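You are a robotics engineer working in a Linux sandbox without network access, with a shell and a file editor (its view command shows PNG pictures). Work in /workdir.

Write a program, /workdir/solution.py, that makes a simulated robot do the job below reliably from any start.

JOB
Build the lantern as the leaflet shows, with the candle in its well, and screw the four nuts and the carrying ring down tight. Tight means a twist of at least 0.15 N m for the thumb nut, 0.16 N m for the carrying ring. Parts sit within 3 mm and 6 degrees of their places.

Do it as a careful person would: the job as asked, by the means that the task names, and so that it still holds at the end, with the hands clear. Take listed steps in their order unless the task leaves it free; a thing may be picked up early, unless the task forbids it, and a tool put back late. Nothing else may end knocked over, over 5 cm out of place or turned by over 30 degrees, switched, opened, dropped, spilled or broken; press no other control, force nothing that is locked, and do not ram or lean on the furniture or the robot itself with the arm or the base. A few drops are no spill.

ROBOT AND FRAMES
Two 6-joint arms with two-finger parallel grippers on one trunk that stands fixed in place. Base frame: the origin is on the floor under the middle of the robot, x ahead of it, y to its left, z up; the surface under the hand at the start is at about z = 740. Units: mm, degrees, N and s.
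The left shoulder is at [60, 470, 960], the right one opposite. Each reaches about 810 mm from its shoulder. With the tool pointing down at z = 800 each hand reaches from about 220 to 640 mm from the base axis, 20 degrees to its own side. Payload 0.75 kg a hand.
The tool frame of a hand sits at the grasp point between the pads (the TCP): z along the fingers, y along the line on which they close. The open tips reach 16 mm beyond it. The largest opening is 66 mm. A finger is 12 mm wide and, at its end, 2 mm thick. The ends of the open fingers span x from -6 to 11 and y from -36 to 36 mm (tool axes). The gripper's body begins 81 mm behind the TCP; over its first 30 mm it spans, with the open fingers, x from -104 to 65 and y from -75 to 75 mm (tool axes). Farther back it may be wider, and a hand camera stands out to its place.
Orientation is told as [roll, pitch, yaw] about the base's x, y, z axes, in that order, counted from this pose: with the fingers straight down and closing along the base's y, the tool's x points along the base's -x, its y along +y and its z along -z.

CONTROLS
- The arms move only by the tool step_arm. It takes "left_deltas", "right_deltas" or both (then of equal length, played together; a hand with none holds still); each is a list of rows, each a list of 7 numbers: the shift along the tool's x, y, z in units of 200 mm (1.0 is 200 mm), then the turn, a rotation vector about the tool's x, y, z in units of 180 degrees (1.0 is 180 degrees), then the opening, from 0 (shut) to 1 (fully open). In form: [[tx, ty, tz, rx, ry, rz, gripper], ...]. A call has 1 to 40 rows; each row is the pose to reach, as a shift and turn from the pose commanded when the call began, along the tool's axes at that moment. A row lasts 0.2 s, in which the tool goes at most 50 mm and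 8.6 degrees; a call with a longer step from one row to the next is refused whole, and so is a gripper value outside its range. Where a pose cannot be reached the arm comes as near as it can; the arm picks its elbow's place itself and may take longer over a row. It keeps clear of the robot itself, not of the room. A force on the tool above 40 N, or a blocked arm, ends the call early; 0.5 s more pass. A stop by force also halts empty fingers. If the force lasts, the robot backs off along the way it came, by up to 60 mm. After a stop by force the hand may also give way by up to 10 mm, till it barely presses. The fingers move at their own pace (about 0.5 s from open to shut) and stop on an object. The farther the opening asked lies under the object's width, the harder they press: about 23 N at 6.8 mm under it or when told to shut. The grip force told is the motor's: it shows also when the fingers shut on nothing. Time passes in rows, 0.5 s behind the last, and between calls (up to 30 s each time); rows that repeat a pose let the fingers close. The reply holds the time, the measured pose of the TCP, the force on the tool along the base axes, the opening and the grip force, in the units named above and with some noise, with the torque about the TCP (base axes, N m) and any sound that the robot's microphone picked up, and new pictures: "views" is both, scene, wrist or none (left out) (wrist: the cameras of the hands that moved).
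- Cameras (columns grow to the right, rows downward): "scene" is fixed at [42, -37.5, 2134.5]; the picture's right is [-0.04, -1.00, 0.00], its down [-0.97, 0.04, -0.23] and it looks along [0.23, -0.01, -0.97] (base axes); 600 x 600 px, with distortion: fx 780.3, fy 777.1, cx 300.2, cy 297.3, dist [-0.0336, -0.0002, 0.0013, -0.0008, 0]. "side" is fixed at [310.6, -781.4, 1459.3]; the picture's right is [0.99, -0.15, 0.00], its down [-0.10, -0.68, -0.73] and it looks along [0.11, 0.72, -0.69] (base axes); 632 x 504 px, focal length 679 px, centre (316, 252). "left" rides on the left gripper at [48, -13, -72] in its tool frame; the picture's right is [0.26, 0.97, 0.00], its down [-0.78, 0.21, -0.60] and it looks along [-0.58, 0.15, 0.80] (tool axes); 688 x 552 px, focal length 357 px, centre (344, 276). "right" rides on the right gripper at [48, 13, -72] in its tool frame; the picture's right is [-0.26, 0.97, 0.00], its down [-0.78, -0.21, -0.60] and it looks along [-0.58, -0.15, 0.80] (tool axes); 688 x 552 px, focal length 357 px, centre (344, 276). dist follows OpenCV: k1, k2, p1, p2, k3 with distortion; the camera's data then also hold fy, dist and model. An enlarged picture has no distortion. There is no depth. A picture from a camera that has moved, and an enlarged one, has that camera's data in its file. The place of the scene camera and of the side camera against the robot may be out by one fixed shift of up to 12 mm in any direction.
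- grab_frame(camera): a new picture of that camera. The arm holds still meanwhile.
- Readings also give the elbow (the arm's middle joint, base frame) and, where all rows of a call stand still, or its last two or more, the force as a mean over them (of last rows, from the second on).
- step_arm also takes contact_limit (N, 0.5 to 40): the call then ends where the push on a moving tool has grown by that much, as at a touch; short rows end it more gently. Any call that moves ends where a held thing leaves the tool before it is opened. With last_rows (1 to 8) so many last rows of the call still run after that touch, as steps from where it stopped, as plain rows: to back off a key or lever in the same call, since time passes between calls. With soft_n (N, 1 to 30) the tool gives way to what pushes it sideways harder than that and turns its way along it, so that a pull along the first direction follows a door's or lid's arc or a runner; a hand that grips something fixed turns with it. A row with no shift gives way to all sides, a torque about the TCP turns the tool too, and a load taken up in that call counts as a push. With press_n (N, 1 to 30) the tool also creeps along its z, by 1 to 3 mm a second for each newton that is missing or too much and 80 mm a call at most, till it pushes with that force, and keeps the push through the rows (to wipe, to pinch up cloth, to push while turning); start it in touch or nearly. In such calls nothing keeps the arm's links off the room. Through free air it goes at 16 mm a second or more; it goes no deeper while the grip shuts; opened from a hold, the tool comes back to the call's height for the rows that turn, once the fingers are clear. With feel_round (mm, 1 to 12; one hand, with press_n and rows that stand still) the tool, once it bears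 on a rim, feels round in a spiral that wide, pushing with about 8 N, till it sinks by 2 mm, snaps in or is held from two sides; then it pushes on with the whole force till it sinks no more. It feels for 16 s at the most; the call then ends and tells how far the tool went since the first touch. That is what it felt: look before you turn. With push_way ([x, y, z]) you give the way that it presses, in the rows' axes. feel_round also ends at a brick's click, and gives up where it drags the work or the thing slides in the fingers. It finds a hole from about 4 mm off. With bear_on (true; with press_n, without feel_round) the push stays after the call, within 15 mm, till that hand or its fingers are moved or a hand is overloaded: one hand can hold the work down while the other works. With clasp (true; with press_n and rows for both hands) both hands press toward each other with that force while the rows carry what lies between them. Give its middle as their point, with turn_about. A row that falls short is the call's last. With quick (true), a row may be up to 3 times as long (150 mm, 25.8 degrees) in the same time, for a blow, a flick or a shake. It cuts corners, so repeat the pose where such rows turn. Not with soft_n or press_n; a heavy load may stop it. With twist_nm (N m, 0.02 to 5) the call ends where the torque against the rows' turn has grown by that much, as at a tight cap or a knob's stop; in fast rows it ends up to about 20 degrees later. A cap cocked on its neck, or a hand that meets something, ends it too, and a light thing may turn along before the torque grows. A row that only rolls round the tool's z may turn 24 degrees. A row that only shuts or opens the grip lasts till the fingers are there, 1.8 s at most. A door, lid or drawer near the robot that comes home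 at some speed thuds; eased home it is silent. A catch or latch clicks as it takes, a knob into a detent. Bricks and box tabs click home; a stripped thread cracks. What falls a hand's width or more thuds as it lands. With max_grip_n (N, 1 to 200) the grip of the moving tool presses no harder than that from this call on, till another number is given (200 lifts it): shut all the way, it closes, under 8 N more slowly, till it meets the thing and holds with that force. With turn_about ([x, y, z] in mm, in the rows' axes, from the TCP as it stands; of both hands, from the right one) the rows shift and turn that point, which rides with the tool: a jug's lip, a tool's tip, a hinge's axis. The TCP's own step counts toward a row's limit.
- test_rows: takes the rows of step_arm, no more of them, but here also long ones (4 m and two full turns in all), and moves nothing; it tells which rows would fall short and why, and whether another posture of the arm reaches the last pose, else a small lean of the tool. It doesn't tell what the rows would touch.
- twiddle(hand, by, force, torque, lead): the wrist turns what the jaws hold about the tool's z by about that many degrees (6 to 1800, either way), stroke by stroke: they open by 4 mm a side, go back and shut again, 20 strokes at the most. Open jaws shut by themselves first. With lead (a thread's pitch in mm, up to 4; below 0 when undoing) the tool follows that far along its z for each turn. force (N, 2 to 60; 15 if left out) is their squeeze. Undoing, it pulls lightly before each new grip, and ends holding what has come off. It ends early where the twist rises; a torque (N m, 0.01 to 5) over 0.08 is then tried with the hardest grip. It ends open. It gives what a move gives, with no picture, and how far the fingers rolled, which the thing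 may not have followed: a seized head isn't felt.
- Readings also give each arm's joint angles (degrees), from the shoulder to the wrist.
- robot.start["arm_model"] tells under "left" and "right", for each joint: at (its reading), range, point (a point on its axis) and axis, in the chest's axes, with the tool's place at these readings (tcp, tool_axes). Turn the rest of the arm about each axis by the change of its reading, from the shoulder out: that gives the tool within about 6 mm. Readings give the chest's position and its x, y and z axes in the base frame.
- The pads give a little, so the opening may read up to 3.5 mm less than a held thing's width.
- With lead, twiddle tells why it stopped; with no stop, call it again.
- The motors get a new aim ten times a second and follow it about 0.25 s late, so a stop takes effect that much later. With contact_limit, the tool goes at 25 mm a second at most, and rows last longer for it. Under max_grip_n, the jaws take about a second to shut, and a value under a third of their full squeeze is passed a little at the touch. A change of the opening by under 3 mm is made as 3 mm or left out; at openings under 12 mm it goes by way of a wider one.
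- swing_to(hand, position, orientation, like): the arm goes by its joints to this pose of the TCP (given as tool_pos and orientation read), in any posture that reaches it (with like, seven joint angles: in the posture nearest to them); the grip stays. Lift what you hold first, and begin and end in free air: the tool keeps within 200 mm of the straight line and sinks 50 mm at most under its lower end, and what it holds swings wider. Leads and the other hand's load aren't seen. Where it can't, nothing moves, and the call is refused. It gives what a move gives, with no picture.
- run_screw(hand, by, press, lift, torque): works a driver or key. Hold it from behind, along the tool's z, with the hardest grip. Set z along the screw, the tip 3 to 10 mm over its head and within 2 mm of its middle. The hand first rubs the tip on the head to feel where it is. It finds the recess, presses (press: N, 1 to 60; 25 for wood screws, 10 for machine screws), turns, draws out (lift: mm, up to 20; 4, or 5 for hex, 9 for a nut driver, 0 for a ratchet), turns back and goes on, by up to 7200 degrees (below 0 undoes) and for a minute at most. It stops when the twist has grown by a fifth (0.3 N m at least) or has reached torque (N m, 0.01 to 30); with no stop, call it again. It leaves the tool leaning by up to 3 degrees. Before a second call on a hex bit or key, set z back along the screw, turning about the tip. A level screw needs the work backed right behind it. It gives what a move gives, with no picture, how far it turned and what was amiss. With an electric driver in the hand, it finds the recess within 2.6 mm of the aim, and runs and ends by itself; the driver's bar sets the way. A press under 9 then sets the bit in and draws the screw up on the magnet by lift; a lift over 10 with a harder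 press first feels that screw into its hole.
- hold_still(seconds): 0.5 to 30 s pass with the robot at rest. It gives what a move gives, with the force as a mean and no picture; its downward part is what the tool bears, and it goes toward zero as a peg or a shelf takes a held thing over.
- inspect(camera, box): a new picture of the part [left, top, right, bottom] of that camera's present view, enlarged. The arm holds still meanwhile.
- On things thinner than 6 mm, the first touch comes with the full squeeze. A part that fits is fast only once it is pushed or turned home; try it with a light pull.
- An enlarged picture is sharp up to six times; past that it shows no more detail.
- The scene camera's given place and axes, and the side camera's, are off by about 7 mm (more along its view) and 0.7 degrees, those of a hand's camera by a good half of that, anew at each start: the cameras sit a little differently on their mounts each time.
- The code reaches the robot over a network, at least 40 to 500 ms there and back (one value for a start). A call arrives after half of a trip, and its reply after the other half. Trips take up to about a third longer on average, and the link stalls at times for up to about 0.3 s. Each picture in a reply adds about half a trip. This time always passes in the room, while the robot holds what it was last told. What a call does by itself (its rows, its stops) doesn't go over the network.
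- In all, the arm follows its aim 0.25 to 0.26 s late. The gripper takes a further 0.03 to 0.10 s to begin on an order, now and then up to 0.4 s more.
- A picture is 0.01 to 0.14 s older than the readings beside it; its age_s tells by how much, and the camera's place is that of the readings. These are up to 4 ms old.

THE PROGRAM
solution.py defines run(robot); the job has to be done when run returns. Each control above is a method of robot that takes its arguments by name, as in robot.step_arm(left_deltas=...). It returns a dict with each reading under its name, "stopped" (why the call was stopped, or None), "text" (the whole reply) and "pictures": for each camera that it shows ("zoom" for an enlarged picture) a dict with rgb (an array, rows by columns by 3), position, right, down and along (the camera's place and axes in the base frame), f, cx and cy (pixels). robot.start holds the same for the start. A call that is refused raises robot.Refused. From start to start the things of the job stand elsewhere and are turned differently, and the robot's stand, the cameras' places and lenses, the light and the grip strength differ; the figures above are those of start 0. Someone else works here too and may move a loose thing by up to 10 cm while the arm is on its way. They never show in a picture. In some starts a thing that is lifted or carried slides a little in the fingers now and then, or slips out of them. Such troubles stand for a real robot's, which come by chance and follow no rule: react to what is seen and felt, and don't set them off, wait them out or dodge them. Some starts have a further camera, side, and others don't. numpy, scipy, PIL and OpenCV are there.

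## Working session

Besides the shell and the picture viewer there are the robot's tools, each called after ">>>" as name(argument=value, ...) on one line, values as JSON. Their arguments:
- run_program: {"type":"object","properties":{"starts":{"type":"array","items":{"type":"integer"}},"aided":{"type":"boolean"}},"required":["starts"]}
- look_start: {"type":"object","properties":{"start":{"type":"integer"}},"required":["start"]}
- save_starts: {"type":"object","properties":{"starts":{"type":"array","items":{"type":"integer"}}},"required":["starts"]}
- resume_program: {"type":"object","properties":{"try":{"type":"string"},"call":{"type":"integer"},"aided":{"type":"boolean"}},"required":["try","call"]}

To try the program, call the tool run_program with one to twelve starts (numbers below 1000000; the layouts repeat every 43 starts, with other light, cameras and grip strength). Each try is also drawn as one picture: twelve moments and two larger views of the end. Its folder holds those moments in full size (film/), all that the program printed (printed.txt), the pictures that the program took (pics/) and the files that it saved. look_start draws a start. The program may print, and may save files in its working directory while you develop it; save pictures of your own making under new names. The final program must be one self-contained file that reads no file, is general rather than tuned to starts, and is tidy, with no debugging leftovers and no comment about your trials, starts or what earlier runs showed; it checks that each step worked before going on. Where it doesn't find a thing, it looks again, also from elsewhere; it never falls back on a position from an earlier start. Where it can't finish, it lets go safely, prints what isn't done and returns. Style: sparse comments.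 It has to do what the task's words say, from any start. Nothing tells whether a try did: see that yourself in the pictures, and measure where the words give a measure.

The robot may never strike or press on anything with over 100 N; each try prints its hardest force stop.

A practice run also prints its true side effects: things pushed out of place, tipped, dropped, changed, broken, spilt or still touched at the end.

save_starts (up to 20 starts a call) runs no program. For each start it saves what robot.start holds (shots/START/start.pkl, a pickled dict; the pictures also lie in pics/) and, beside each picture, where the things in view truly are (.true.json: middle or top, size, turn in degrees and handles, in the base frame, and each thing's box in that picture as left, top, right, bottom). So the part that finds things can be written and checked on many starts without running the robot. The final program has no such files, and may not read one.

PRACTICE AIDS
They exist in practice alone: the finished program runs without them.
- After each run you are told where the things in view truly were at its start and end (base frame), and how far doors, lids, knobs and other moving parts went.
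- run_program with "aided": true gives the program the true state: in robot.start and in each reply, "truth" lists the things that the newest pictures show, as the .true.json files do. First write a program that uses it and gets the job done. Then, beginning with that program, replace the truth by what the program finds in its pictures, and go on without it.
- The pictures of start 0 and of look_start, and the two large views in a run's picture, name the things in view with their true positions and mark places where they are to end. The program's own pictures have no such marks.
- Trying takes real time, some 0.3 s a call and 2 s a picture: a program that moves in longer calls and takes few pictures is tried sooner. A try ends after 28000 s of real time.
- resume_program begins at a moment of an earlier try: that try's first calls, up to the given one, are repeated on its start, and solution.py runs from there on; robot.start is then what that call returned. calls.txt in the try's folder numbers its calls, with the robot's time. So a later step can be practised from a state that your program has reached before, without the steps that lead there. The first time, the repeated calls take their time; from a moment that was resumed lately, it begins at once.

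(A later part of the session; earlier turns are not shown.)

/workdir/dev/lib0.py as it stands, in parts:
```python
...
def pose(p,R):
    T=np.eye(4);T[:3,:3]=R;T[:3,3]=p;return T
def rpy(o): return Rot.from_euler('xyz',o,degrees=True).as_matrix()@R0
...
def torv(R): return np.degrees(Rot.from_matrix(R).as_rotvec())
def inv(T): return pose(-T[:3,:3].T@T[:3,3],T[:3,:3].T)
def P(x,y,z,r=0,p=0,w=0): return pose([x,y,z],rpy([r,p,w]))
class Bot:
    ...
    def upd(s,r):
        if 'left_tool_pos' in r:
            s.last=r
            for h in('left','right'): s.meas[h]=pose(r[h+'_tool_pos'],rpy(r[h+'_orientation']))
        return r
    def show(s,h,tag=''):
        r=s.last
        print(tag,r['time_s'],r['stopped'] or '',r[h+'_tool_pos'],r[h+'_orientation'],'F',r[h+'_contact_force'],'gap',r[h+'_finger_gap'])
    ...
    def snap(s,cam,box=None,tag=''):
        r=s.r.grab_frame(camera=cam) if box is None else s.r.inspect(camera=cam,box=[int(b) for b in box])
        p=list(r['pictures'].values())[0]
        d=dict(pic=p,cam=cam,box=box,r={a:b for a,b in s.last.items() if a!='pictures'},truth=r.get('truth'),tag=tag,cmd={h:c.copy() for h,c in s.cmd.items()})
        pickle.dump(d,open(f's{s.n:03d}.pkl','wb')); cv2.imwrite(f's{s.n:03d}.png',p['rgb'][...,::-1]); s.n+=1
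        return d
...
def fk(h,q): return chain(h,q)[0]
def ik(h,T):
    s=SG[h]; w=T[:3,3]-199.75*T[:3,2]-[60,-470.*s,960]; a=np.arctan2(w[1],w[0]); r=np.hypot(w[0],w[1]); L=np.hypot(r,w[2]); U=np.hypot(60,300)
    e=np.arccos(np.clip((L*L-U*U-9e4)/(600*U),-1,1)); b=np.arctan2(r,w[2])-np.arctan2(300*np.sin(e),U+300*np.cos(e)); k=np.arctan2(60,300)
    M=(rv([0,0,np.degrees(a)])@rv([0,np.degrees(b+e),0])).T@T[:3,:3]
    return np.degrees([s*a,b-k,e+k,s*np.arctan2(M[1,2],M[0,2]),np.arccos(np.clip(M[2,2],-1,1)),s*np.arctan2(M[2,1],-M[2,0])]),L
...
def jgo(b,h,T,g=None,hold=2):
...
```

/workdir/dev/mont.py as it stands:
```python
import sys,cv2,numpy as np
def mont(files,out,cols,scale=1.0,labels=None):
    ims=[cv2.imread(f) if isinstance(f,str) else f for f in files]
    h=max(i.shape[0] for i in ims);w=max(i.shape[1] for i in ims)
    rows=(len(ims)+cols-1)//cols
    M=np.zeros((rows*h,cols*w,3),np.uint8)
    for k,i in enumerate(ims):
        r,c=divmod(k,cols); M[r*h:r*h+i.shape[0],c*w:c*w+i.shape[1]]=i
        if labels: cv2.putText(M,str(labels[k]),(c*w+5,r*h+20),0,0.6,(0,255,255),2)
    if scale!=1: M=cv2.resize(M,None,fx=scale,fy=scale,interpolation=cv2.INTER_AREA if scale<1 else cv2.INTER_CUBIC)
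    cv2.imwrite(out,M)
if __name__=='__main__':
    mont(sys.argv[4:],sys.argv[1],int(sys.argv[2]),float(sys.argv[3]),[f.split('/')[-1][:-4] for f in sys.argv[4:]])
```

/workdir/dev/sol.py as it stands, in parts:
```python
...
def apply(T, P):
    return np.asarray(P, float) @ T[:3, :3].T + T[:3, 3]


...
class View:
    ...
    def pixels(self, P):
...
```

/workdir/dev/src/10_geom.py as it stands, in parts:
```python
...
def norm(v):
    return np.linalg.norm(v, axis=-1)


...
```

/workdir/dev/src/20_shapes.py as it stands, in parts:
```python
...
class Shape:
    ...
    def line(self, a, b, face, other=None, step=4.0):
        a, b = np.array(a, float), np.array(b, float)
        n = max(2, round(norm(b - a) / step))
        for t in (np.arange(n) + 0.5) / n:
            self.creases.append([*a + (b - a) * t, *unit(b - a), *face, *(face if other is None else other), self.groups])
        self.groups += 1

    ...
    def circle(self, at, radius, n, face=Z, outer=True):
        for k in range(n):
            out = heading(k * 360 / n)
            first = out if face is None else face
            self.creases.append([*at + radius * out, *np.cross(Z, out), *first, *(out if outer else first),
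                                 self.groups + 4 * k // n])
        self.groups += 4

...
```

```bash
cd /workdir; cat dev/t9.py; cat dev/tab.py; python3 - <<'E'
import json,pickle
print(open('shots/0/pics/000_scene.true.json').read()[:1500] if False else '')
import os
print(os.listdir('shots/0'), os.listdir('shots/0/pics'))
s=pickle.load(open('shots/0/start.pkl','rb'))
print(s.keys())
for k,v in s['pictures'].items(): print(k,{a:(b if a!='rgb' else b.shape) for a,b in v.items()})
E
```

```text
import sys,pickle; sys.path.insert(0,'dev')
from sol import *
import lib0
from scipy.optimize import least_squares
np.set_printoptions(precision=2,suppress=True,linewidth=170)
out=pickle.load(open('dev/cal.pkl','rb'))
def grav(h,q):
    T,ax,pt=chain(h,q); w=pt[3]
    ms=[(0.8,(pt[1]+pt[2])/2,2),(0.7,(pt[2]+w)/2,3),(1.0,apply(T,[-10,0,-120]),6)]
    return np.array([sum(m*9.81e-3*np.cross(c-pt[j],-Z)@ax[j] for m,c,k in ms if j<k) for j in range(6)])
for st in (1,4,5):
  for h in('left','right'):
    S=[o for o in out if o['st']==st and o['h']==h]
    for o in S:
        r=o['r']; o['M']=pose(r[h+'_tool_pos'],lib0.rpy(r[h+'_orientation'])); o['q']=inverse(h,o['M']); o['C']=inv(o['M'])@o['told']; o['g']=grav(h,o['q'])
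        o['L']=np.linalg.cholesky(np.linalg.inv(np.linalg.inv(o['info'])+np.diag([.15,.15,.15,.04,.04,.04])**2)).T
    C=S[0]['C']; C=pose(np.mean([o['C'][:3,3] for o in S],0),C[:3,:3]); print(st,h,'mount sd',np.std([o['C'][:3,3] for o in S],0),'raw',np.abs([untwist(inv(o['told'])@o['E']) for o in S]).mean(0))
    sp=np.r_[[2]*6,[3]*3,[.5]*3,[4]*3,[.3]*3,[.3,.3,.3,2,2,2],[.5]*6,[.5]*12]
    def res(x,mode,raw=False):
        o_=[]
        for o in S:
            q0=o['q'] if mode!=5 else inverse(h,o['told']@inv(C))
            q=q0+x[:6]+x[18:24]*o['g']*(mode>1)+x[24:30]*np.tanh(o['g']/0.03)*(mode>2)+(x[30:36]*np.sin(np.radians(q0))+x[36:42]*np.cos(np.radians(q0)))*(mode==4)
            B=pose(shoulder(h)); E=B@twist(x[12:18]*(mode>0))@inv(B)@forward(h,q)@C@twist(x[6:12]); d=untwist(inv(E)@o['E']); o_.append(d if raw else o['L']@d)
        return np.array(o_) if raw else np.r_[np.ravel(o_),x/sp]
    for mode in range(6):
        f=least_squares(res,np.zeros(42),args=(mode,),loss='soft_l1',x_scale=sp,ftol=1e-4); print('  ',mode,round(f.cost),res(f.x,mode,True).std(0),f.x[:30].round(2) if mode==3 else '')
import json,glob,pickle,numpy as np
short={'lantern base':'B','grooved corner post':'P','lantern pane':'G','flameless pillar candle':'C','lantern roof':'R','copper cowl':'W','thumb nut':'N'}
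for s in range(46):
    th={}
    for f in glob.glob(f'shots/{s}/pics/*.true.json'):
        for t in json.load(open(f))['things']:
            th[(t['name'],tuple(t['centre']))]=t
    d=pickle.load(open(f'shots/{s}/start.pkl','rb'))
    out=[]
    for (n,c),t in sorted(th.items()):
        out.append(f"{short.get(n,n)}({c[0]:.0f},{c[1]:.0f}"+(f",{t['yaw']:.0f}" if short.get(n,'') in('B','P','G','R','') else '')+')')
    print(s,'z',set(t['foot_top_z'][0] for t in th.values() if t['name']=='lantern base'),d['pictures']['scene']['position'].round(),'side' in d['pictures'],' '.join(out))

['start.pkl', 'pics'] ['000_scene.png', '000_left.json', '000_left.png', '000_side.true.json', '000_scene.json', '000_scene.true.json', '000_right.true.json', '000_right.png', '000_left.true.json', '000_side.json', '000_right.json', '000_side.png']
dict_keys(['stopped', 'text', 'time_s', 'left_tool_pos', 'left_orientation', 'left_contact_force', 'left_moment', 'left_finger_gap', 'left_grip_force', 'left_joint angles', 'left_elbow', 'right_tool_pos', 'right_orientation', 'right_contact_force', 'right_moment', 'right_finger_gap', 'right_grip_force', 'right_joint angles', 'right_elbow', 'chest position', 'chest axes', 'pictures', 'arm_model'])
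scene {'position': array([  42. ,  -37.5, 2134.5]), 'right': array([-0.037 , -0.9993,  0.    ]), 'down': array([-0.9727,  0.036 , -0.2295]), 'along': array([ 0.2293, -0.0085, -0.9733]), 'f': 780.3, 'cx': 300.2, 'cy': 297.3, 'fy': 777.1, 'dist': array([-0.0336, -0.0002,  0.0013, -0.0008,  0.    ]), 'model': 'radial', 'age_s': 0.047, 'rgb': (600, 600, 3)}
right {'position': array([ 286. ,  -98.2, 1099.8]), 'right': array([ 0.2505,  0.968 , -0.0131]), 'down': array([ 0.7811, -0.1942,  0.5935]), 'along': array([ 0.572 , -0.1589, -0.8047]), 'f': 356.8, 'cx': 344.0, 'cy': 276.0, 'age_s': 0.04, 'rgb': (552, 688, 3)}
left {'position': array([ 319. ,  186.8, 1076. ]), 'right': array([-0.2541,  0.9671,  0.0134]), 'down': array([0.7822, 0.1973, 0.591 ]), 'along': array([ 0.5689,  0.1607, -0.8066]), 'f': 356.8, 'cx': 344.0, 'cy': 276.0, 'age_s': 0.044, 'rgb': (552, 688, 3)}
side {'position': array([ 310.6, -781.4, 1459.3]), 'right': array([ 0.9886, -0.1506,  0.    ]), 'down': array([-0.1034, -0.6787, -0.7271]), 'along': array([ 0.1095,  0.7188, -0.6866]), 'f': 679.0, 'cx': 316.0, 'cy': 252.0, 'age_s': 0.053, 'rgb': (504, 632, 3)}
```

View /workdir/runs/006_start0/s044.png

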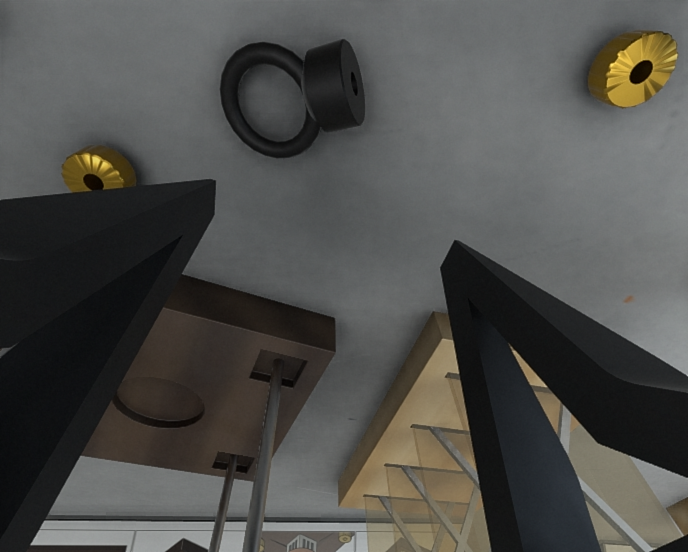

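```bash
cd /workdir; ls view | head -80; ls runs/004_start0 runs/006_start0 | head -150 | tr '\n' ' '; python3 - <<'E'
import json
print(json.load(open('shots/0/pics/000_scene.true.json')))
E
```

```text
a.png
b.png
runs/004_start0: calls.txt film film.png pics printed.txt solution.py z0.png z1.png z2.png z3.png z4.png z5.png z6.png z7.png z8.png z9.png  runs/006_start0: calls.txt film film.png log.pkl pics printed.txt s000.pkl s000.png s001.pkl s001.png s002.pkl s002.png s003.pkl s003.png s004.pkl s004.png s005.pkl s005.png s006.pkl s006.png s007.pkl s007.png s008.pkl s008.png s009.pkl s009.png s010.pkl s010.png s011.pkl s011.png s012.pkl s012.png s013.pkl s013.png s014.pkl s014.png s015.pkl s015.png s016.pkl s016.png s017.pkl s017.png s018.pkl s018.png s019.pkl s019.png s020.pkl s020.png s021.pkl s021.png s022.pkl s022.png s023.pkl s023.png s024.pkl s024.png s025.pkl s025.png s026.pkl s026.png s027.pkl s027.png s028.pkl s028.png s029.pkl s029.png s030.pkl s030.png s031.pkl s031.png s032.pkl s032.png s033.pkl s033.png s034.pkl s034.png s035.pkl s035.png s036.pkl s036.png s037.pkl s037.png s038.pkl s038.png s039.pkl s039.png s040.pkl s040.png s041.pkl s041.png s042.pkl s042.png s043.pkl s043.png s044.pkl s044.png solution.py {'time_s': 0.0, 'things': [{'name': 'lantern base', 'centre': [433.0, -37.0, 819.0], 'size': [144.0, 144.0, 157.0], 'yaw': 172.0, 'tilt': 0, 'foot_top_z': [740.0, 897.0], 'box': [249, 208, 332, 306]}, {'name': 'grooved corner post', 'centre': [460.0, -180.0, 810.0], 'size': [22.0, 22.0, 120.0], 'yaw': -90.0, 'tilt': 0, 'foot_top_z': [750.0, 870.0]}, {'name': 'lantern pane', 'centre': [380.0, 150.0, 803.0], 'size': [87.0, 3.0, 114.0], 'yaw': -90.0, 'tilt': 0, 'foot_top_z': [746.0, 859.0], 'box': [157, 280, 215, 297]}, {'name': 'grooved corner post',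 'centre': [530.0, -180.0, 810.0], 'size': [22.0, 22.0, 120.0], 'yaw': 0.0, 'tilt': 0, 'foot_top_z': [750.0, 870.0], 'box': [361, 181, 379, 214]}, {'name': 'lantern pane', 'centre': [430.0, 150.0, 803.0], 'size': [87.0, 3.0, 114.0], 'yaw': -90.0, 'tilt': 0, 'foot_top_z': [746.0, 859.0], 'box': [167, 251, 215, 271]}, {'name': 'grooved corner post', 'centre': [460.0, -250.0, 810.0], 'size': [22.0, 22.0, 120.0], 'yaw': 0.0, 'tilt': 0, 'foot_top_z': [750.0, 870.0], 'box': [403, 218, 423, 247]}, {'name': 'lantern pane', 'centre': [480.0, 150.0, 803.0], 'size': [87.0, 3.0, 114.0], 'yaw': -90.0, 'tilt': 0, 'foot_top_z': [746.0, 859.0], 'box': [157, 224, 214, 244]}, {'name': 'grooved corner post', 'centre': [530.0, -250.0, 810.0], 'size': [22.0, 22.0, 120.0], 'yaw': 90.0, 'tilt': 0, 'foot_top_z': [750.0, 870.0], 'box': [397, 179, 419, 215]}, {'name': 'lantern pane', 'centre': [530.0, 150.0, 803.0], 'size': [87.0, 3.0, 114.0], 'yaw': -90.0, 'tilt': 0, 'foot_top_z': [746.0, 859.0], 'box': [156, 197, 213, 219]}, {'name': 'flameless pillar candle', 'centre': [271.0, 254.0, 778.0], 'size': [44.0, 44.0, 76.0], 'yaw': -132.0, 'tilt': 0, 'foot_top_z': [740.0, 816.0], 'box': [115, 342, 147, 371]}, {'name': 'lantern roof', 'centre': [497.0, -363.0, 774.0], 'size': [136.0, 136.0, 68.0], 'yaw': 167.0, 'tilt': 0, 'foot_top_z': [740.0, 808.0], 'box': [423, 184, 505, 265]}, {'name': 'copper cowl', 'centre': [418.0, 289.0, 748.0], 'size': [54.0, 54.0, 16.0], 'yaw': 6.0, 'tilt': 0, 'foot_top_z': [740.0, 756.0], 'box': [100, 269, 127, 295]}, {'name': 'thumb nut', 'centre': [316.0, -59.0, 746.0], 'size': [21.0, 21.0, 13.0], 'yaw': 127.0, 'tilt': 0, 'foot_top_z': [740.0, 753.0], 'box': [301, 319, 313, 332]}, {'name': 'thumb nut', 'centre': [268.0, -346.0, 746.0], 'size': [21.0, 21.0, 13.0], 'yaw':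 -88.0, 'tilt': 0, 'foot_top_z': [740.0, 753.0], 'box': [461, 338, 474, 351]}, {'name': 'thumb nut', 'centre': [237.0, 107.0, 746.0], 'size': [21.0, 21.0, 13.0], 'yaw': 133.0, 'tilt': 0, 'foot_top_z': [740.0, 753.0], 'box': [210, 367, 223, 379]}, {'name': 'thumb nut', 'centre': [270.0, -98.0, 746.0], 'size': [21.0, 21.0, 13.0], 'yaw': 33.0, 'tilt': 0, 'foot_top_z': [740.0, 753.0], 'box': [325, 344, 336, 356]}]}
```

```bash
cd /workdir; python3 dev/mont.py view/a.png 4 0.55 runs/004_start0/z?.png runs/006_start0/s00[1-2].png
```

```text
(no output)
```

View /workdir/view/a.png

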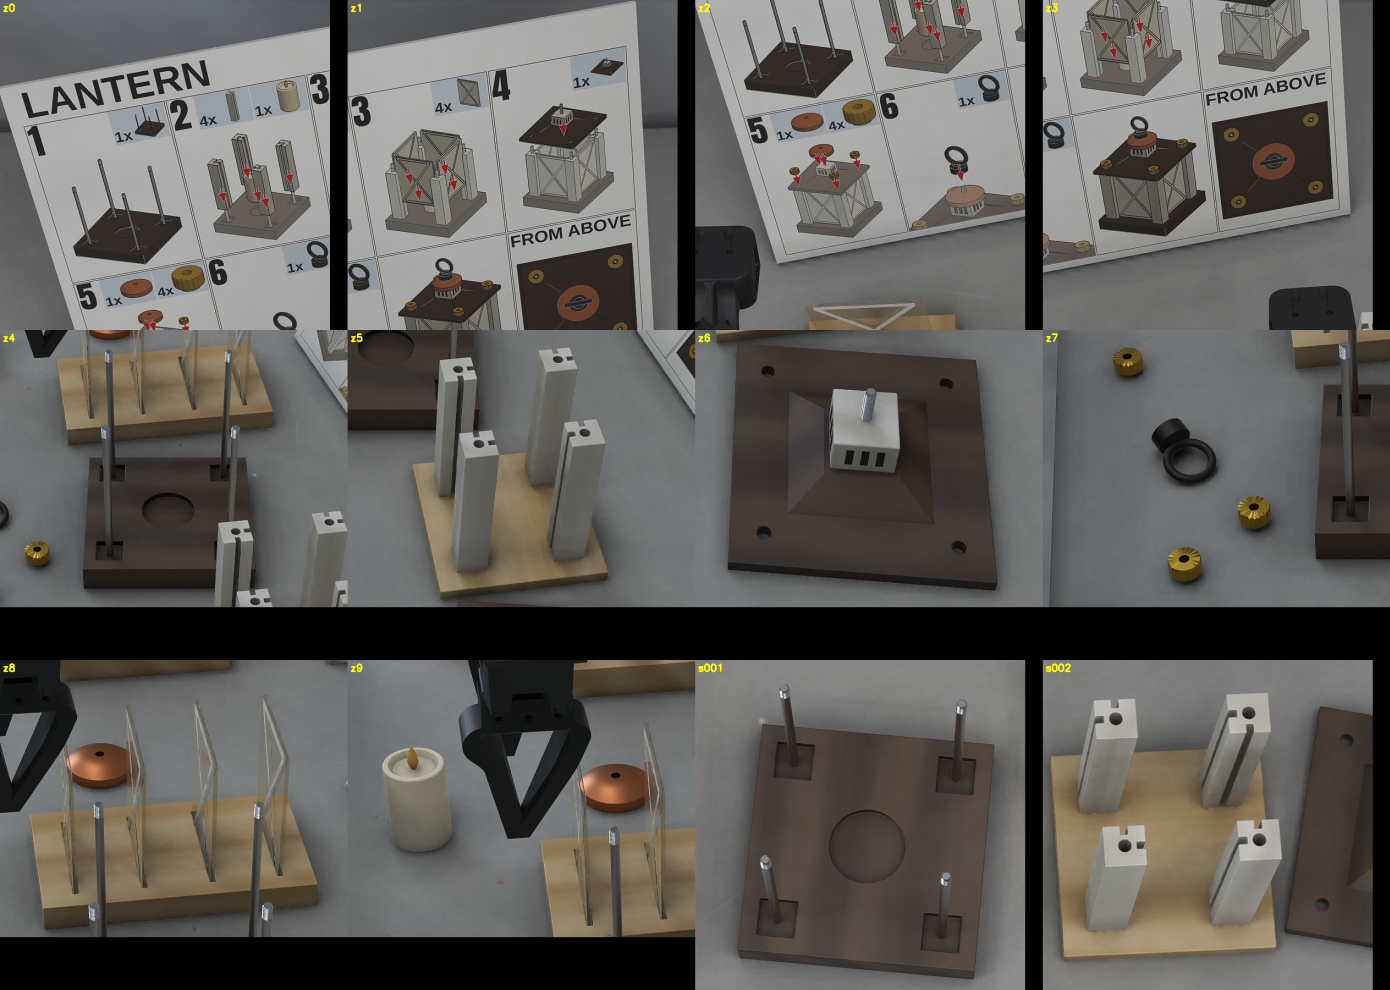

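```bash
cd /workdir; cat > solution.py <<'E'
import sys; sys.path.insert(0,'/workdir/dev')
from lib0 import *
def run(robot):
    b=Bot(robot)
    jgo(b,'left',P(200,600,1100))
    c=robot.start['pictures']['scene']
    p=np.array([270,-20,1020.]); ray=(p-[0,60,0]-c['position']); ray/=np.linalg.norm(ray)
    z=np.array([0,1.,0]); z-=z@ray*ray; z/=np.linalg.norm(z)
    jgo(b,'right',P(330,-150,1080,40,0,0))
    for x,g in((-ray,1),(-ray,0),(np.cross(ray,z),0),(np.cross(ray,z),1),(ray,1)):
        T=pose(p,np.array([x,np.cross(z,x),z]).T); print(ik('right',T))
        jgo(b,'right',T,g,hold=5); b.show('right')
        d=p-z*90-c['position']; u=c['cx']+c['f']*(d@c['right'])/(d@c['along']); v=c['cy']+c['f']*(d@c['down'])/(d@c['along'])
        b.snap('scene',[u-110,v-110,u+110,v+110])
        b.snap('right')
E
```

```text
(no output)
```

>>> run_program(starts=[0], aided=true)

```text
start 0: the program ran to its end; ended at 31 s after 18 calls; force stops 0; side effects: none; picture: runs/009_start0/film.png
truly, at the start (base frame, mm): lantern base middle [433.0, -37.0, 819.0], turned 172.0 degrees; grooved corner post middle [460.0, -180.0, 810.0], turned -90.0 degrees; lantern pane middle [380.0, 150.0, 803.0], turned -90.0 degrees; grooved corner post middle [530.0, -180.0, 810.0], turned 0.0 degrees; lantern pane middle [430.0, 150.0, 803.0], turned -90.0 degrees; grooved corner post middle [460.0, -250.0, 810.0], turned 0.0 degrees; lantern pane middle [480.0, 150.0, 803.0], turned -90.0 degrees; grooved corner post middle [530.0, -250.0, 810.0], turned 90.0 degrees; lantern pane middle [530.0, 150.0, 803.0], turned -90.0 degrees; flameless pillar candle middle [271.0, 254.0, 778.0], turned -132.0 degrees; lantern roof middle [497.0, -363.0, 774.0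], turned 167.0 degrees; copper cowl middle [418.0, 289.0, 748.0], turned 6.0 degrees; thumb nut middle [316.0, -59.0, 746.0], turned 127.0 degrees; thumb nut middle [268.0, -346.0, 746.0], turned -88.0 degrees; thumb nut middle [237.0, 107.0, 746.0], turned 133.0 degrees; thumb nut middle [270.0, -98.0, 746.0], turned 33.0 degrees
truly, at the end (base frame, mm): lantern base middle [433.0, -37.0, 819.0], turned 172.0 degrees; grooved corner post middle [460.0, -180.0, 810.0], turned -90.0 degrees; lantern pane middle [380.0, 150.0, 803.0], turned -90.0 degrees; grooved corner post middle [530.0, -180.0, 810.0], turned 0.0 degrees; lantern pane middle [430.0, 150.0, 803.0], turned -90.0 degrees; grooved corner post middle [460.0, -250.0, 810.0], turned 0.0 degrees; lantern pane middle [480.0, 150.0, 803.0], turned -90.0 degrees; grooved corner post middle [530.0, -250.0, 810.0], turned 90.0 degrees; lantern pane middle [530.0, 150.0, 803.0], turned -90.0 degrees; flameless pillar candle middle [271.0, 254.0, 778.0], turned -132.0 degrees; lantern roof middle [497.0, -363.0, 774.0], turned 167.0 degrees; copper cowl middle [418.0, 289.0, 748.0], turned 6.0 degrees; thumb nut middle [316.0, -59.0, 746.0], turned 127.0 degrees; thumb nut middle [268.0, -346.0, 746.0], turned -88.0 degrees; thumb nut middle [237.0, 107.0, 746.0], turned 133.0 degrees; thumb nut middle [270.0, -98.0, 746.0], turned 33.0 degrees
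(array([ 50.22,  11.17, 124.71, 129.87,  55.66,  20.75]), np.float64(332.7151507970274))
 10.9  [270.7, -20.7, 1026.4] [82.7, 77.6, -7.4] F [0.0, -0.4, 1.6] gap 66.0
(array([ 50.22,  11.17, 124.71, 129.87,  55.66,  20.75]), np.float64(332.7151507970274))
 13.6  [270.6, -20.7, 1025.2] [82.1, 77.7, -8.1] F [-0.2, 0.0, 1.6] gap 0.0
(array([ 50.22,  11.17, 124.71, 129.87,  55.66, 110.75]), np.float64(332.7151507970274))
 18.1  [270.7, -20.0, 1022.4] [-88.0, 12.3, 180.0] F [-0.2, 0.6, 0.1] gap 0.0
(array([ 50.22,  11.17, 124.71, 129.87,  55.66, 110.75]), np.float64(332.7151507970274))
 20.8  [270.7, -20.0, 1022.3] [-88.0, 12.3, 180.0] F [0.1, 0.0, -0.4] gap 65.8
(array([  50.22,   11.17,  124.71,  129.87,   55.66, -159.25]), np.float64(332.7151507970274))
 30.4  [269.3, -19.9, 1021.2] [-80.0, -78.1, 169.8] F [-0.4, 0.5, -0.8] gap 65.8
```

```bash
cd /workdir; cat > dev/t11.py <<'E'
import sys,pickle; sys.path.insert(0,'dev')
from sol import *
import lib0
from mont import mont
ims=[]
for i,ax in ((0,1),(2,1),(4,0),(6,0)):
    s=pickle.load(open(f'runs/009_start0/s{i:03d}.pkl','rb')); v=View(s['pic']); r=s['r']
    T=pose(r['right_tool_pos'],lib0.rpy(r['right_orientation']))
    a,z=np.meshgrid(np.arange(-130,130,.4),np.arange(-230,50,.4))
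    P=np.zeros(a.shape+(3,)); P[...,ax]=a; P[...,2]=z
    uv=v.pixels(apply(inv(v.told)@T,P)).astype(np.float32)
    im=cv2.remap(v.rgb[...,::-1],uv[...,0],uv[...,1],cv2.INTER_CUBIC); im=(255*(im/255.)**0.6).astype(np.uint8)
    for k in range(-120,130,20):
        x=int((k+130)/.4); im[:,x]=im[:,x]*.6+np.array([0,100,100]); cv2.putText(im,str(k),(x-10,12),0,.35,(0,255,255))
    for k in range(-220,50,20):
        y=int((k+230)/.4); im[y]=im[y]*.6+np.array([0,100,100]); cv2.putText(im,str(k),(0,y),0,.35,(0,255,255))
    ims.append(im)
mont(ims,'view/a.png',2)
E
python3 dev/t11.py
```

```text
(no output)
```

View /workdir/view/a.png

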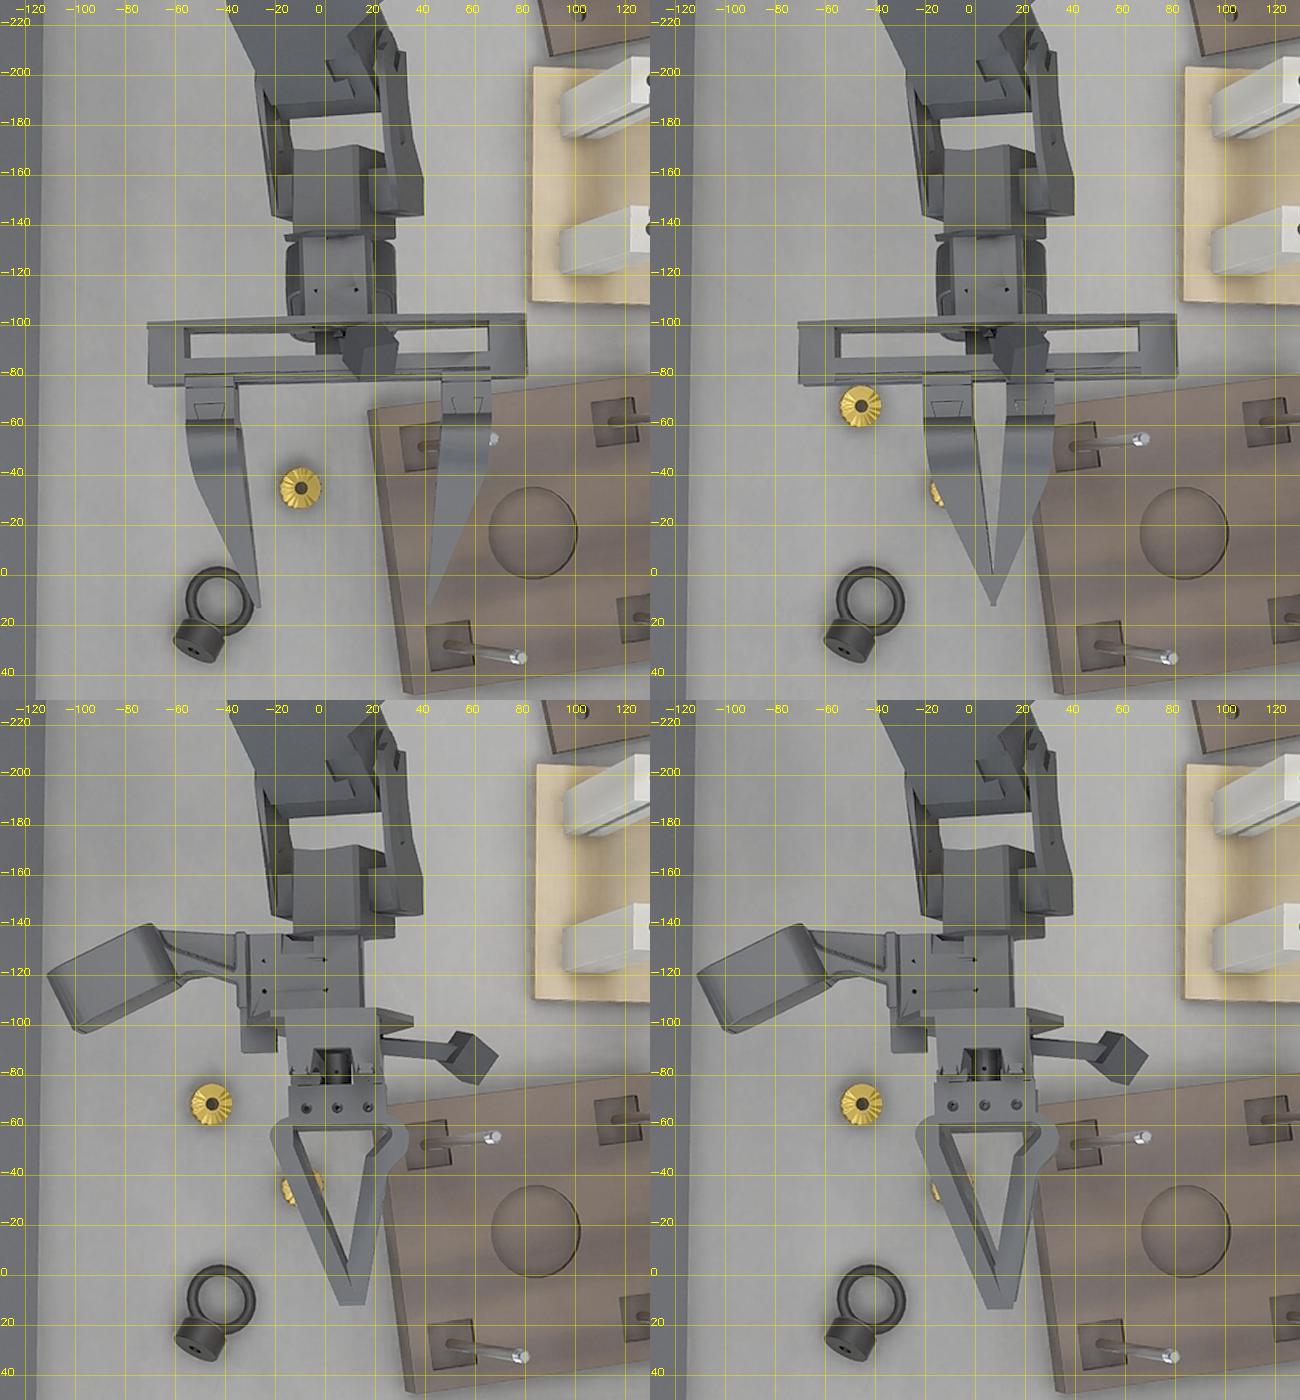

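```bash
cd /workdir
cat > solution.py <<'E'
import sys; sys.path.insert(0,'/workdir/dev')
from lib0 import *
def run(robot):
    b=Bot(robot); out=[]
    T0={'left':P(300,150,1000,-15,0,20),'right':P(300,-150,1000,0,0,0)}
    for h in T0: jgo(b,h,T0[h])
    q={h:ik(h,T0[h])[0] for h in T0}
    for d in [.12]*10+[-.12]*20+[.12]*20+[0,0,0]+[-1.5,.06,.06,0,1.5,0,-.5,0,-.1,-.1]:
        k={}
        for h in q:
            q[h]=q[h]+d; T=fk(h,q[h]); D=inv(b.cmd[h])@T; b.cmd[h]=T
            k[h+'_deltas']=[[*map(float,D[:3,3]/200),*map(float,torv(D[:3,:3])/180),1.]]*2
        r=b.upd(robot.step_arm(**k))
        out.append({h:(q[h].copy(),ik(h,b.meas[h])[0],r[h+'_contact_force'],r[h+'_moment']) for h in q})
    print(r['text'])
    print(robot.test_rows(right_deltas=[[0,0,.1,0,0,0,1]])['text'])
    pickle.dump(out,open('h.pkl','wb'))
E
cat > dev/plot.py <<'E'
import cv2,numpy as np
COL=[(0,0,255),(0,160,0),(255,0,0),(0,160,200),(200,0,200),(200,160,0),(0,0,0),(120,120,120)]
def plot(series,w=450,h=300,title='',ylim=None):
    im=np.full((h,w,3),255,np.uint8); xs=np.concatenate([np.asarray(s[0],float) for s in series]); ys=np.concatenate([np.asarray(s[1],float) for s in series])
    x0,x1=xs.min(),xs.max()+1e-9; y0,y1=ylim or (ys.min(),ys.max()+1e-9)
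    f=lambda x,y:(int(40+(x-x0)/(x1-x0)*(w-50)),int(h-20-(y-y0)/(y1-y0)*(h-40)))
    for t in np.linspace(0,1,5):
        y=y0+t*(y1-y0); x=x0+t*(x1-x0); cv2.line(im,f(x0,y),f(x1,y),(220,220,220)); cv2.line(im,f(x,y0),f(x,y1),(220,220,220))
        cv2.putText(im,f'{y:.3g}',(0,f(x,y)[1]),0,.35,(0,0,0)); cv2.putText(im,f'{x:.3g}',(f(x,y)[0]-12,h-5),0,.35,(0,0,0))
    for k,(X,Y) in enumerate(series):
        p=[f(a,b) for a,b in zip(X,Y)]
        for a,b in zip(p,p[1:]): cv2.line(im,a,b,COL[k%8],1,cv2.LINE_AA)
        for a in p: cv2.circle(im,a,1,COL[k%8],-1)
    cv2.putText(im,title,(45,13),0,.45,(0,0,0)); return im
E
```

```text
(no output)
```

>>> run_program(starts=[0,1], aided=true)

```text
start 0: the program ran to its end; ended at 69 s after 66 calls; force stops 0; side effects: none; picture: runs/010_start0/film.png
truly, at the start (base frame, mm): lantern base middle [433.0, -37.0, 819.0], turned 172.0 degrees; grooved corner post middle [460.0, -180.0, 810.0], turned -90.0 degrees; lantern pane middle [380.0, 150.0, 803.0], turned -90.0 degrees; grooved corner post middle [530.0, -180.0, 810.0], turned 0.0 degrees; lantern pane middle [430.0, 150.0, 803.0], turned -90.0 degrees; grooved corner post middle [460.0, -250.0, 810.0], turned 0.0 degrees; lantern pane middle [480.0, 150.0, 803.0], turned -90.0 degrees; grooved corner post middle [530.0, -250.0, 810.0], turned 90.0 degrees; lantern pane middle [530.0, 150.0, 803.0], turned -90.0 degrees; flameless pillar candle middle [271.0, 254.0, 778.0], turned -132.0 degrees; lantern roof middle [497.0, -363.0, 774.0], turned 167.0 degrees; copper cowl middle [418.0, 289.0, 748.0], turned 6.0 degrees; thumb nut middle [316.0, -59.0, 746.0], turned 127.0 degrees; thumb nut middle [268.0, -346.0, 746.0],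 turned -88.0 degrees; thumb nut middle [237.0, 107.0, 746.0], turned 133.0 degrees; thumb nut middle [270.0, -98.0, 746.0], turned 33.0 degrees
truly, at the end (base frame, mm): lantern base middle [433.0, -37.0, 819.0], turned 172.0 degrees; grooved corner post middle [460.0, -180.0, 810.0], turned -90.0 degrees; lantern pane middle [380.0, 150.0, 803.0], turned -90.0 degrees; grooved corner post middle [530.0, -180.0, 810.0], turned 0.0 degrees; lantern pane middle [430.0, 150.0, 803.0], turned -90.0 degrees; grooved corner post middle [460.0, -250.0, 810.0], turned 0.0 degrees; lantern pane middle [480.0, 150.0, 803.0], turned -90.0 degrees; grooved corner post middle [530.0, -250.0, 810.0], turned 90.0 degrees; lantern pane middle [530.0, 150.0, 803.0], turned -90.0 degrees; flameless pillar candle middle [271.0, 254.0, 778.0], turned -132.0 degrees; lantern roof middle [497.0, -363.0, 774.0], turned 167.0 degrees; copper cowl middle [418.0, 289.0, 748.0], turned 6.0 degrees; thumb nut middle [316.0, -59.0, 746.0], turned 127.0 degrees; thumb nut middle [268.0, -346.0, 746.0], turned -88.0 degrees; thumb nut middle [237.0, 107.0, 746.0], turned 133.0 degrees; thumb nut middle [270.0, -98.0, 746.0], turned 33.0 degrees
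time_s: 69.1
left_tool_pos: [289.8, 150.8, 990.6]
left_orientation: [-12.9, 1.6, 20.2]
left_contact_force: [-0.6, 0.1, -0.9]
left_moment: [-0.09, 0.01, 0.03]
left_finger_gap: 66.0
left_grip_force: 0.0
left_joint angles: [51.5, 0.4, 0.0, 103.9, 6.2, 64.1, 69.6]
left_elbow: [99.1, 421.9, 1259.9]
right_tool_pos: [289.9, -151.1, 989.4]
right_orientation: [-1.5, 2.2, 0.0]
right_contact_force: [-1.5, -0.4, -0.1]
right_moment: [-0.08, 0.05, -0.03]
right_finger_gap: 66.0
right_grip_force: 0.2
right_joint angles: [53.8, 9.3, 0.0, 91.7, 0.9, 81.5, 53.5]
right_elbow: [122.9, -383.0, 1246.0]
left joints allow a turn about the tool's z of: [240.0, -100.0]
right joints allow a turn about the tool's z of: [120.0, -220.0]
chest position: [-0.0, 0.2, 960.0]
chest axes: [[1.0, 0.0, 0.0], [0.0, 1.0, 0.0], [0.0, 0.0, 1.0]]
every row is in reach

start 1: the program ran to its end; ended at 75 s after 66 calls; force stops 0; side effects: none; picture: runs/010_start1/film.png
truly, at the start (base frame, mm): lantern base middle [417.0, -21.0, 819.0], turned -111.0 degrees; grooved corner post middle [460.0, -180.0, 810.0], turned -90.0 degrees; lantern pane middle [380.0, 150.0, 803.0], turned -90.0 degrees; grooved corner post middle [530.0, -180.0, 810.0], turned 0.0 degrees; lantern pane middle [430.0, 150.0, 803.0], turned -90.0 degrees; grooved corner post middle [460.0, -250.0, 810.0], turned 0.0 degrees; lantern pane middle [480.0, 150.0, 803.0], turned -90.0 degrees; grooved corner post middle [530.0, -250.0, 810.0], turned 90.0 degrees; lantern pane middle [530.0, 150.0, 803.0], turned -90.0 degrees; flameless pillar candle middle [367.0, 300.0, 778.0], turned -8.0 degrees; lantern roof middle [432.0, -372.0, 774.0], turned -177.0 degrees; copper cowl middle [260.0, 235.0,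 748.0], turned -158.0 degrees; thumb nut middle [557.0, -329.0, 746.0], turned -25.0 degrees; thumb nut middle [598.0, -301.0, 746.0], turned -89.0 degrees; thumb nut middle [381.0, -242.0, 746.0], turned 142.0 degrees; thumb nut middle [278.0, -255.0, 746.0], turned 132.0 degrees
truly, at the end (base frame, mm): lantern base middle [417.0, -21.0, 819.0], turned -111.0 degrees; grooved corner post middle [460.0, -180.0, 810.0], turned -90.0 degrees; lantern pane middle [380.0, 150.0, 803.0], turned -90.0 degrees; grooved corner post middle [530.0, -180.0, 810.0], turned 0.0 degrees; lantern pane middle [430.0, 150.0, 803.0], turned -90.0 degrees; grooved corner post middle [460.0, -250.0, 810.0], turned 0.0 degrees; lantern pane middle [480.0, 150.0, 803.0], turned -90.0 degrees; grooved corner post middle [530.0, -250.0, 810.0], turned 90.0 degrees; lantern pane middle [530.0, 150.0, 803.0], turned -90.0 degrees; flameless pillar candle middle [367.0, 300.0, 778.0], turned -8.0 degrees; lantern roof middle [432.0, -372.0, 774.0], turned -177.0 degrees; copper cowl middle [260.0, 235.0, 748.0], turned -158.0 degrees; thumb nut middle [557.0, -329.0, 746.0], turned -25.0 degrees; thumb nut middle [598.0, -301.0, 746.0], turned -89.0 degrees; thumb nut middle [381.0, -242.0, 746.0], turned 142.0 degrees; thumb nut middle [278.0, -255.0, 746.0], turned 132.0 degrees
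time_s: 74.5
left_tool_pos: [288.6, 151.6, 990.0]
left_orientation: [-13.1, 1.6, 19.9]
left_contact_force: [-0.5, 0.6, -1.4]
left_moment: [0.08, 0.09, 0.03]
left_finger_gap: 65.9
left_grip_force: 0.0
left_joint angles: [51.5, 0.1, 0.0, 104.5, 6.3, 63.7, 69.3]
left_elbow: [97.0, 423.0, 1260.0]
right_tool_pos: [289.4, -150.9, 989.8]
right_orientation: [-1.8, 1.9, -0.1]
right_contact_force: [-1.5, -1.3, -1.0]
right_moment: [-0.01, 0.0, -0.01]
right_finger_gap: 65.9
right_grip_force: 0.1
right_joint angles: [54.1, 9.4, 0.0, 91.6, 0.5, 81.7, 54.0]
right_elbow: [123.0, -382.9, 1246.0]
left joints allow a turn about the tool's z of: [240.0, -100.0]
right joints allow a turn about the tool's z of: [120.0, -220.0]
chest position: [-0.0, 0.1, 959.9]
chest axes: [[1.0, 0.0, 0.0], [0.0, 1.0, 0.0], [0.0, 0.0, 1.0]]
every row is in reach
```

```bash
cd /workdir; cat > dev/t12.py <<'E'
import sys,pickle; sys.path.insert(0,'dev')
import numpy as np
from plot import plot
from mont import mont
ims=[]
for j in range(6):
    S=[]
    for st in (0,1):
        o=pickle.load(open(f'runs/010_start{st}/h.pkl','rb'))
        for h in('left','right'):
            S.append((range(len(o)),[a[h][0][j]-a[h][1][j] for a in o]))
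    ims.append(plot(S,650,300,f'lag joint {j}'))
mont(ims,'view/a.png',2)
E
python3 dev/t12.py
```

```text
(no output)
```

View /workdir/view/a.png

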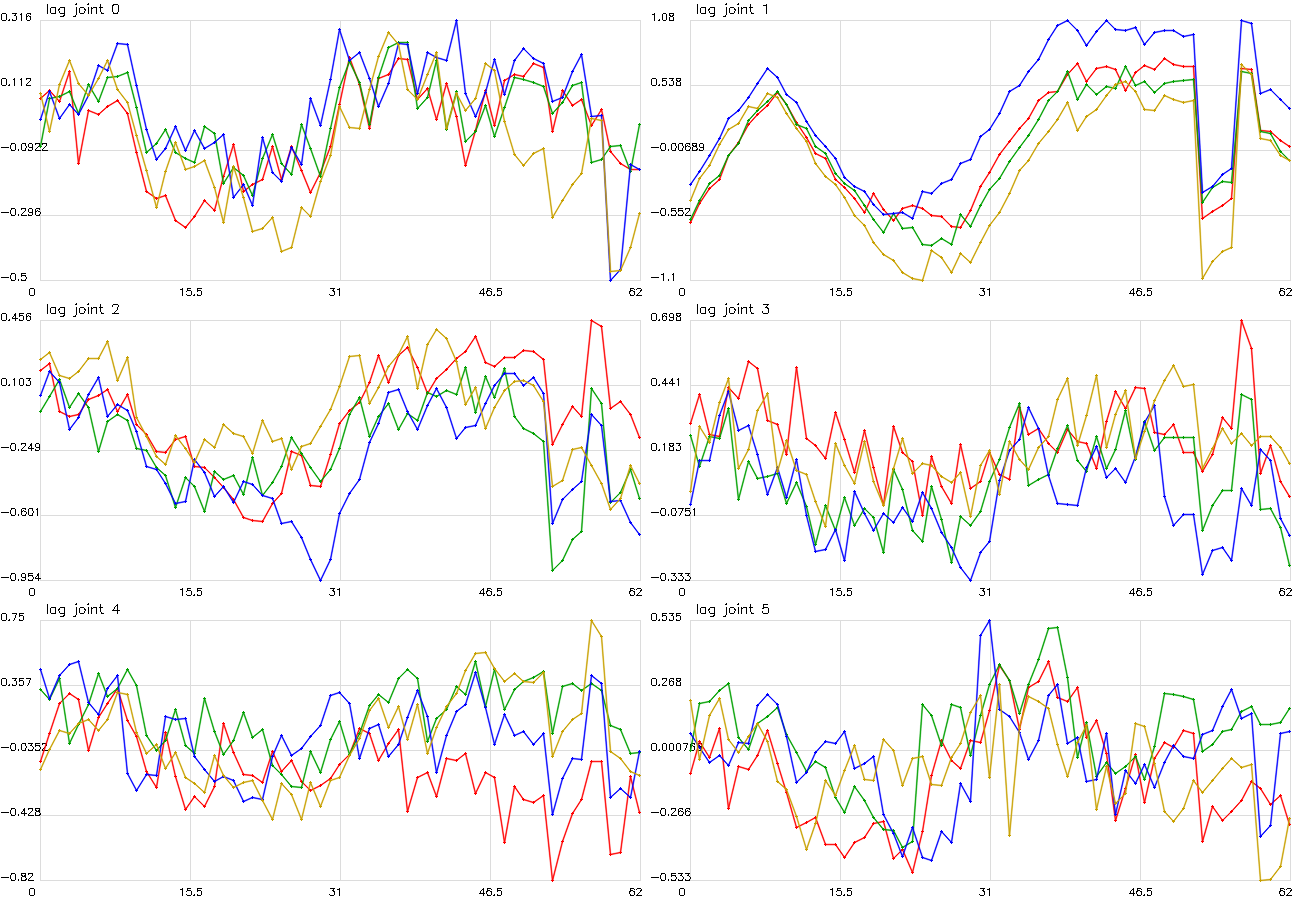

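```bash
cd /workdir; python3 - <<'E'
import pickle,numpy as np
for f in ('runs/006_start0/s000.pkl','runs/006_start0/s001.pkl','runs/009_start0/s000.pkl','runs/009_start0/s001.pkl'):
    s=pickle.load(open(f,'rb')); print(s['cam'],s['box'],{a:(b if a!='rgb' else b.shape) for a,b in s['pic'].items()})
import glob
for f in sorted(glob.glob('runs/006_start0/s*.pkl')):
    s=pickle.load(open(f,'rb'))
    if s['box'] is not None and s['cam']!='scene': print(f,s['cam'],s['box'],{a:(b if a!='rgb' else b.shape) for a,b in s['pic'].items()})
E
python3 dev/mont.py view/a.png 2 1 runs/009_start0/s001.png runs/009_start0/s003.png
```

```text
scene None {'position': array([  42. ,  -37.5, 2134.5]), 'right': array([-0.037 , -0.9993,  0.    ]), 'down': array([-0.9727,  0.036 , -0.2295]), 'along': array([ 0.2293, -0.0085, -0.9733]), 'f': 780.3, 'cx': 300.2, 'cy': 297.3, 'fy': 777.1, 'dist': array([-0.0336, -0.0002,  0.0013, -0.0008,  0.    ]), 'model': 'radial', 'age_s': 0.034, 'rgb': (600, 600, 3)}
scene [240, 200, 340, 310] {'position': array([  42. ,  -37.5, 2134.5]), 'right': array([-0.037 , -0.9993,  0.    ]), 'down': array([-0.9727,  0.036 , -0.2295]), 'along': array([ 0.2293, -0.0085, -0.9733]), 'f': 4234.2, 'cx': 355.3, 'cy': 530.6, 'age_s': 0.033, 'rgb': (600, 600, 3)}
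scene [np.float64(234.21032562094314), np.float64(208.8279105352554), np.float64(454.21032562094314), np.float64(428.8279105352554)] {'position': array([  42. ,  -37.5, 2134.5]), 'right': array([-0.037 , -0.9993,  0.    ]), 'down': array([-0.9727,  0.036 , -0.2295]), 'along': array([ 0.2293, -0.0085, -0.9733]), 'f': 2114.8, 'cx': 180.8, 'cy': 243.6, 'age_s': 0.045, 'rgb': (600, 600, 3)}
right None {'position': array([ 271.9,  -91. , 1077.7]), 'right': array([ 0.9991, -0.0053, -0.0441]), 'down': array([-0.038 , -0.6178, -0.7854]), 'along': array([-0.0231,  0.7864, -0.6173]), 'f': 356.8, 'cx': 344.0, 'cy': 276.0, 'age_s': 0.048, 'rgb': (552, 688, 3)}
```

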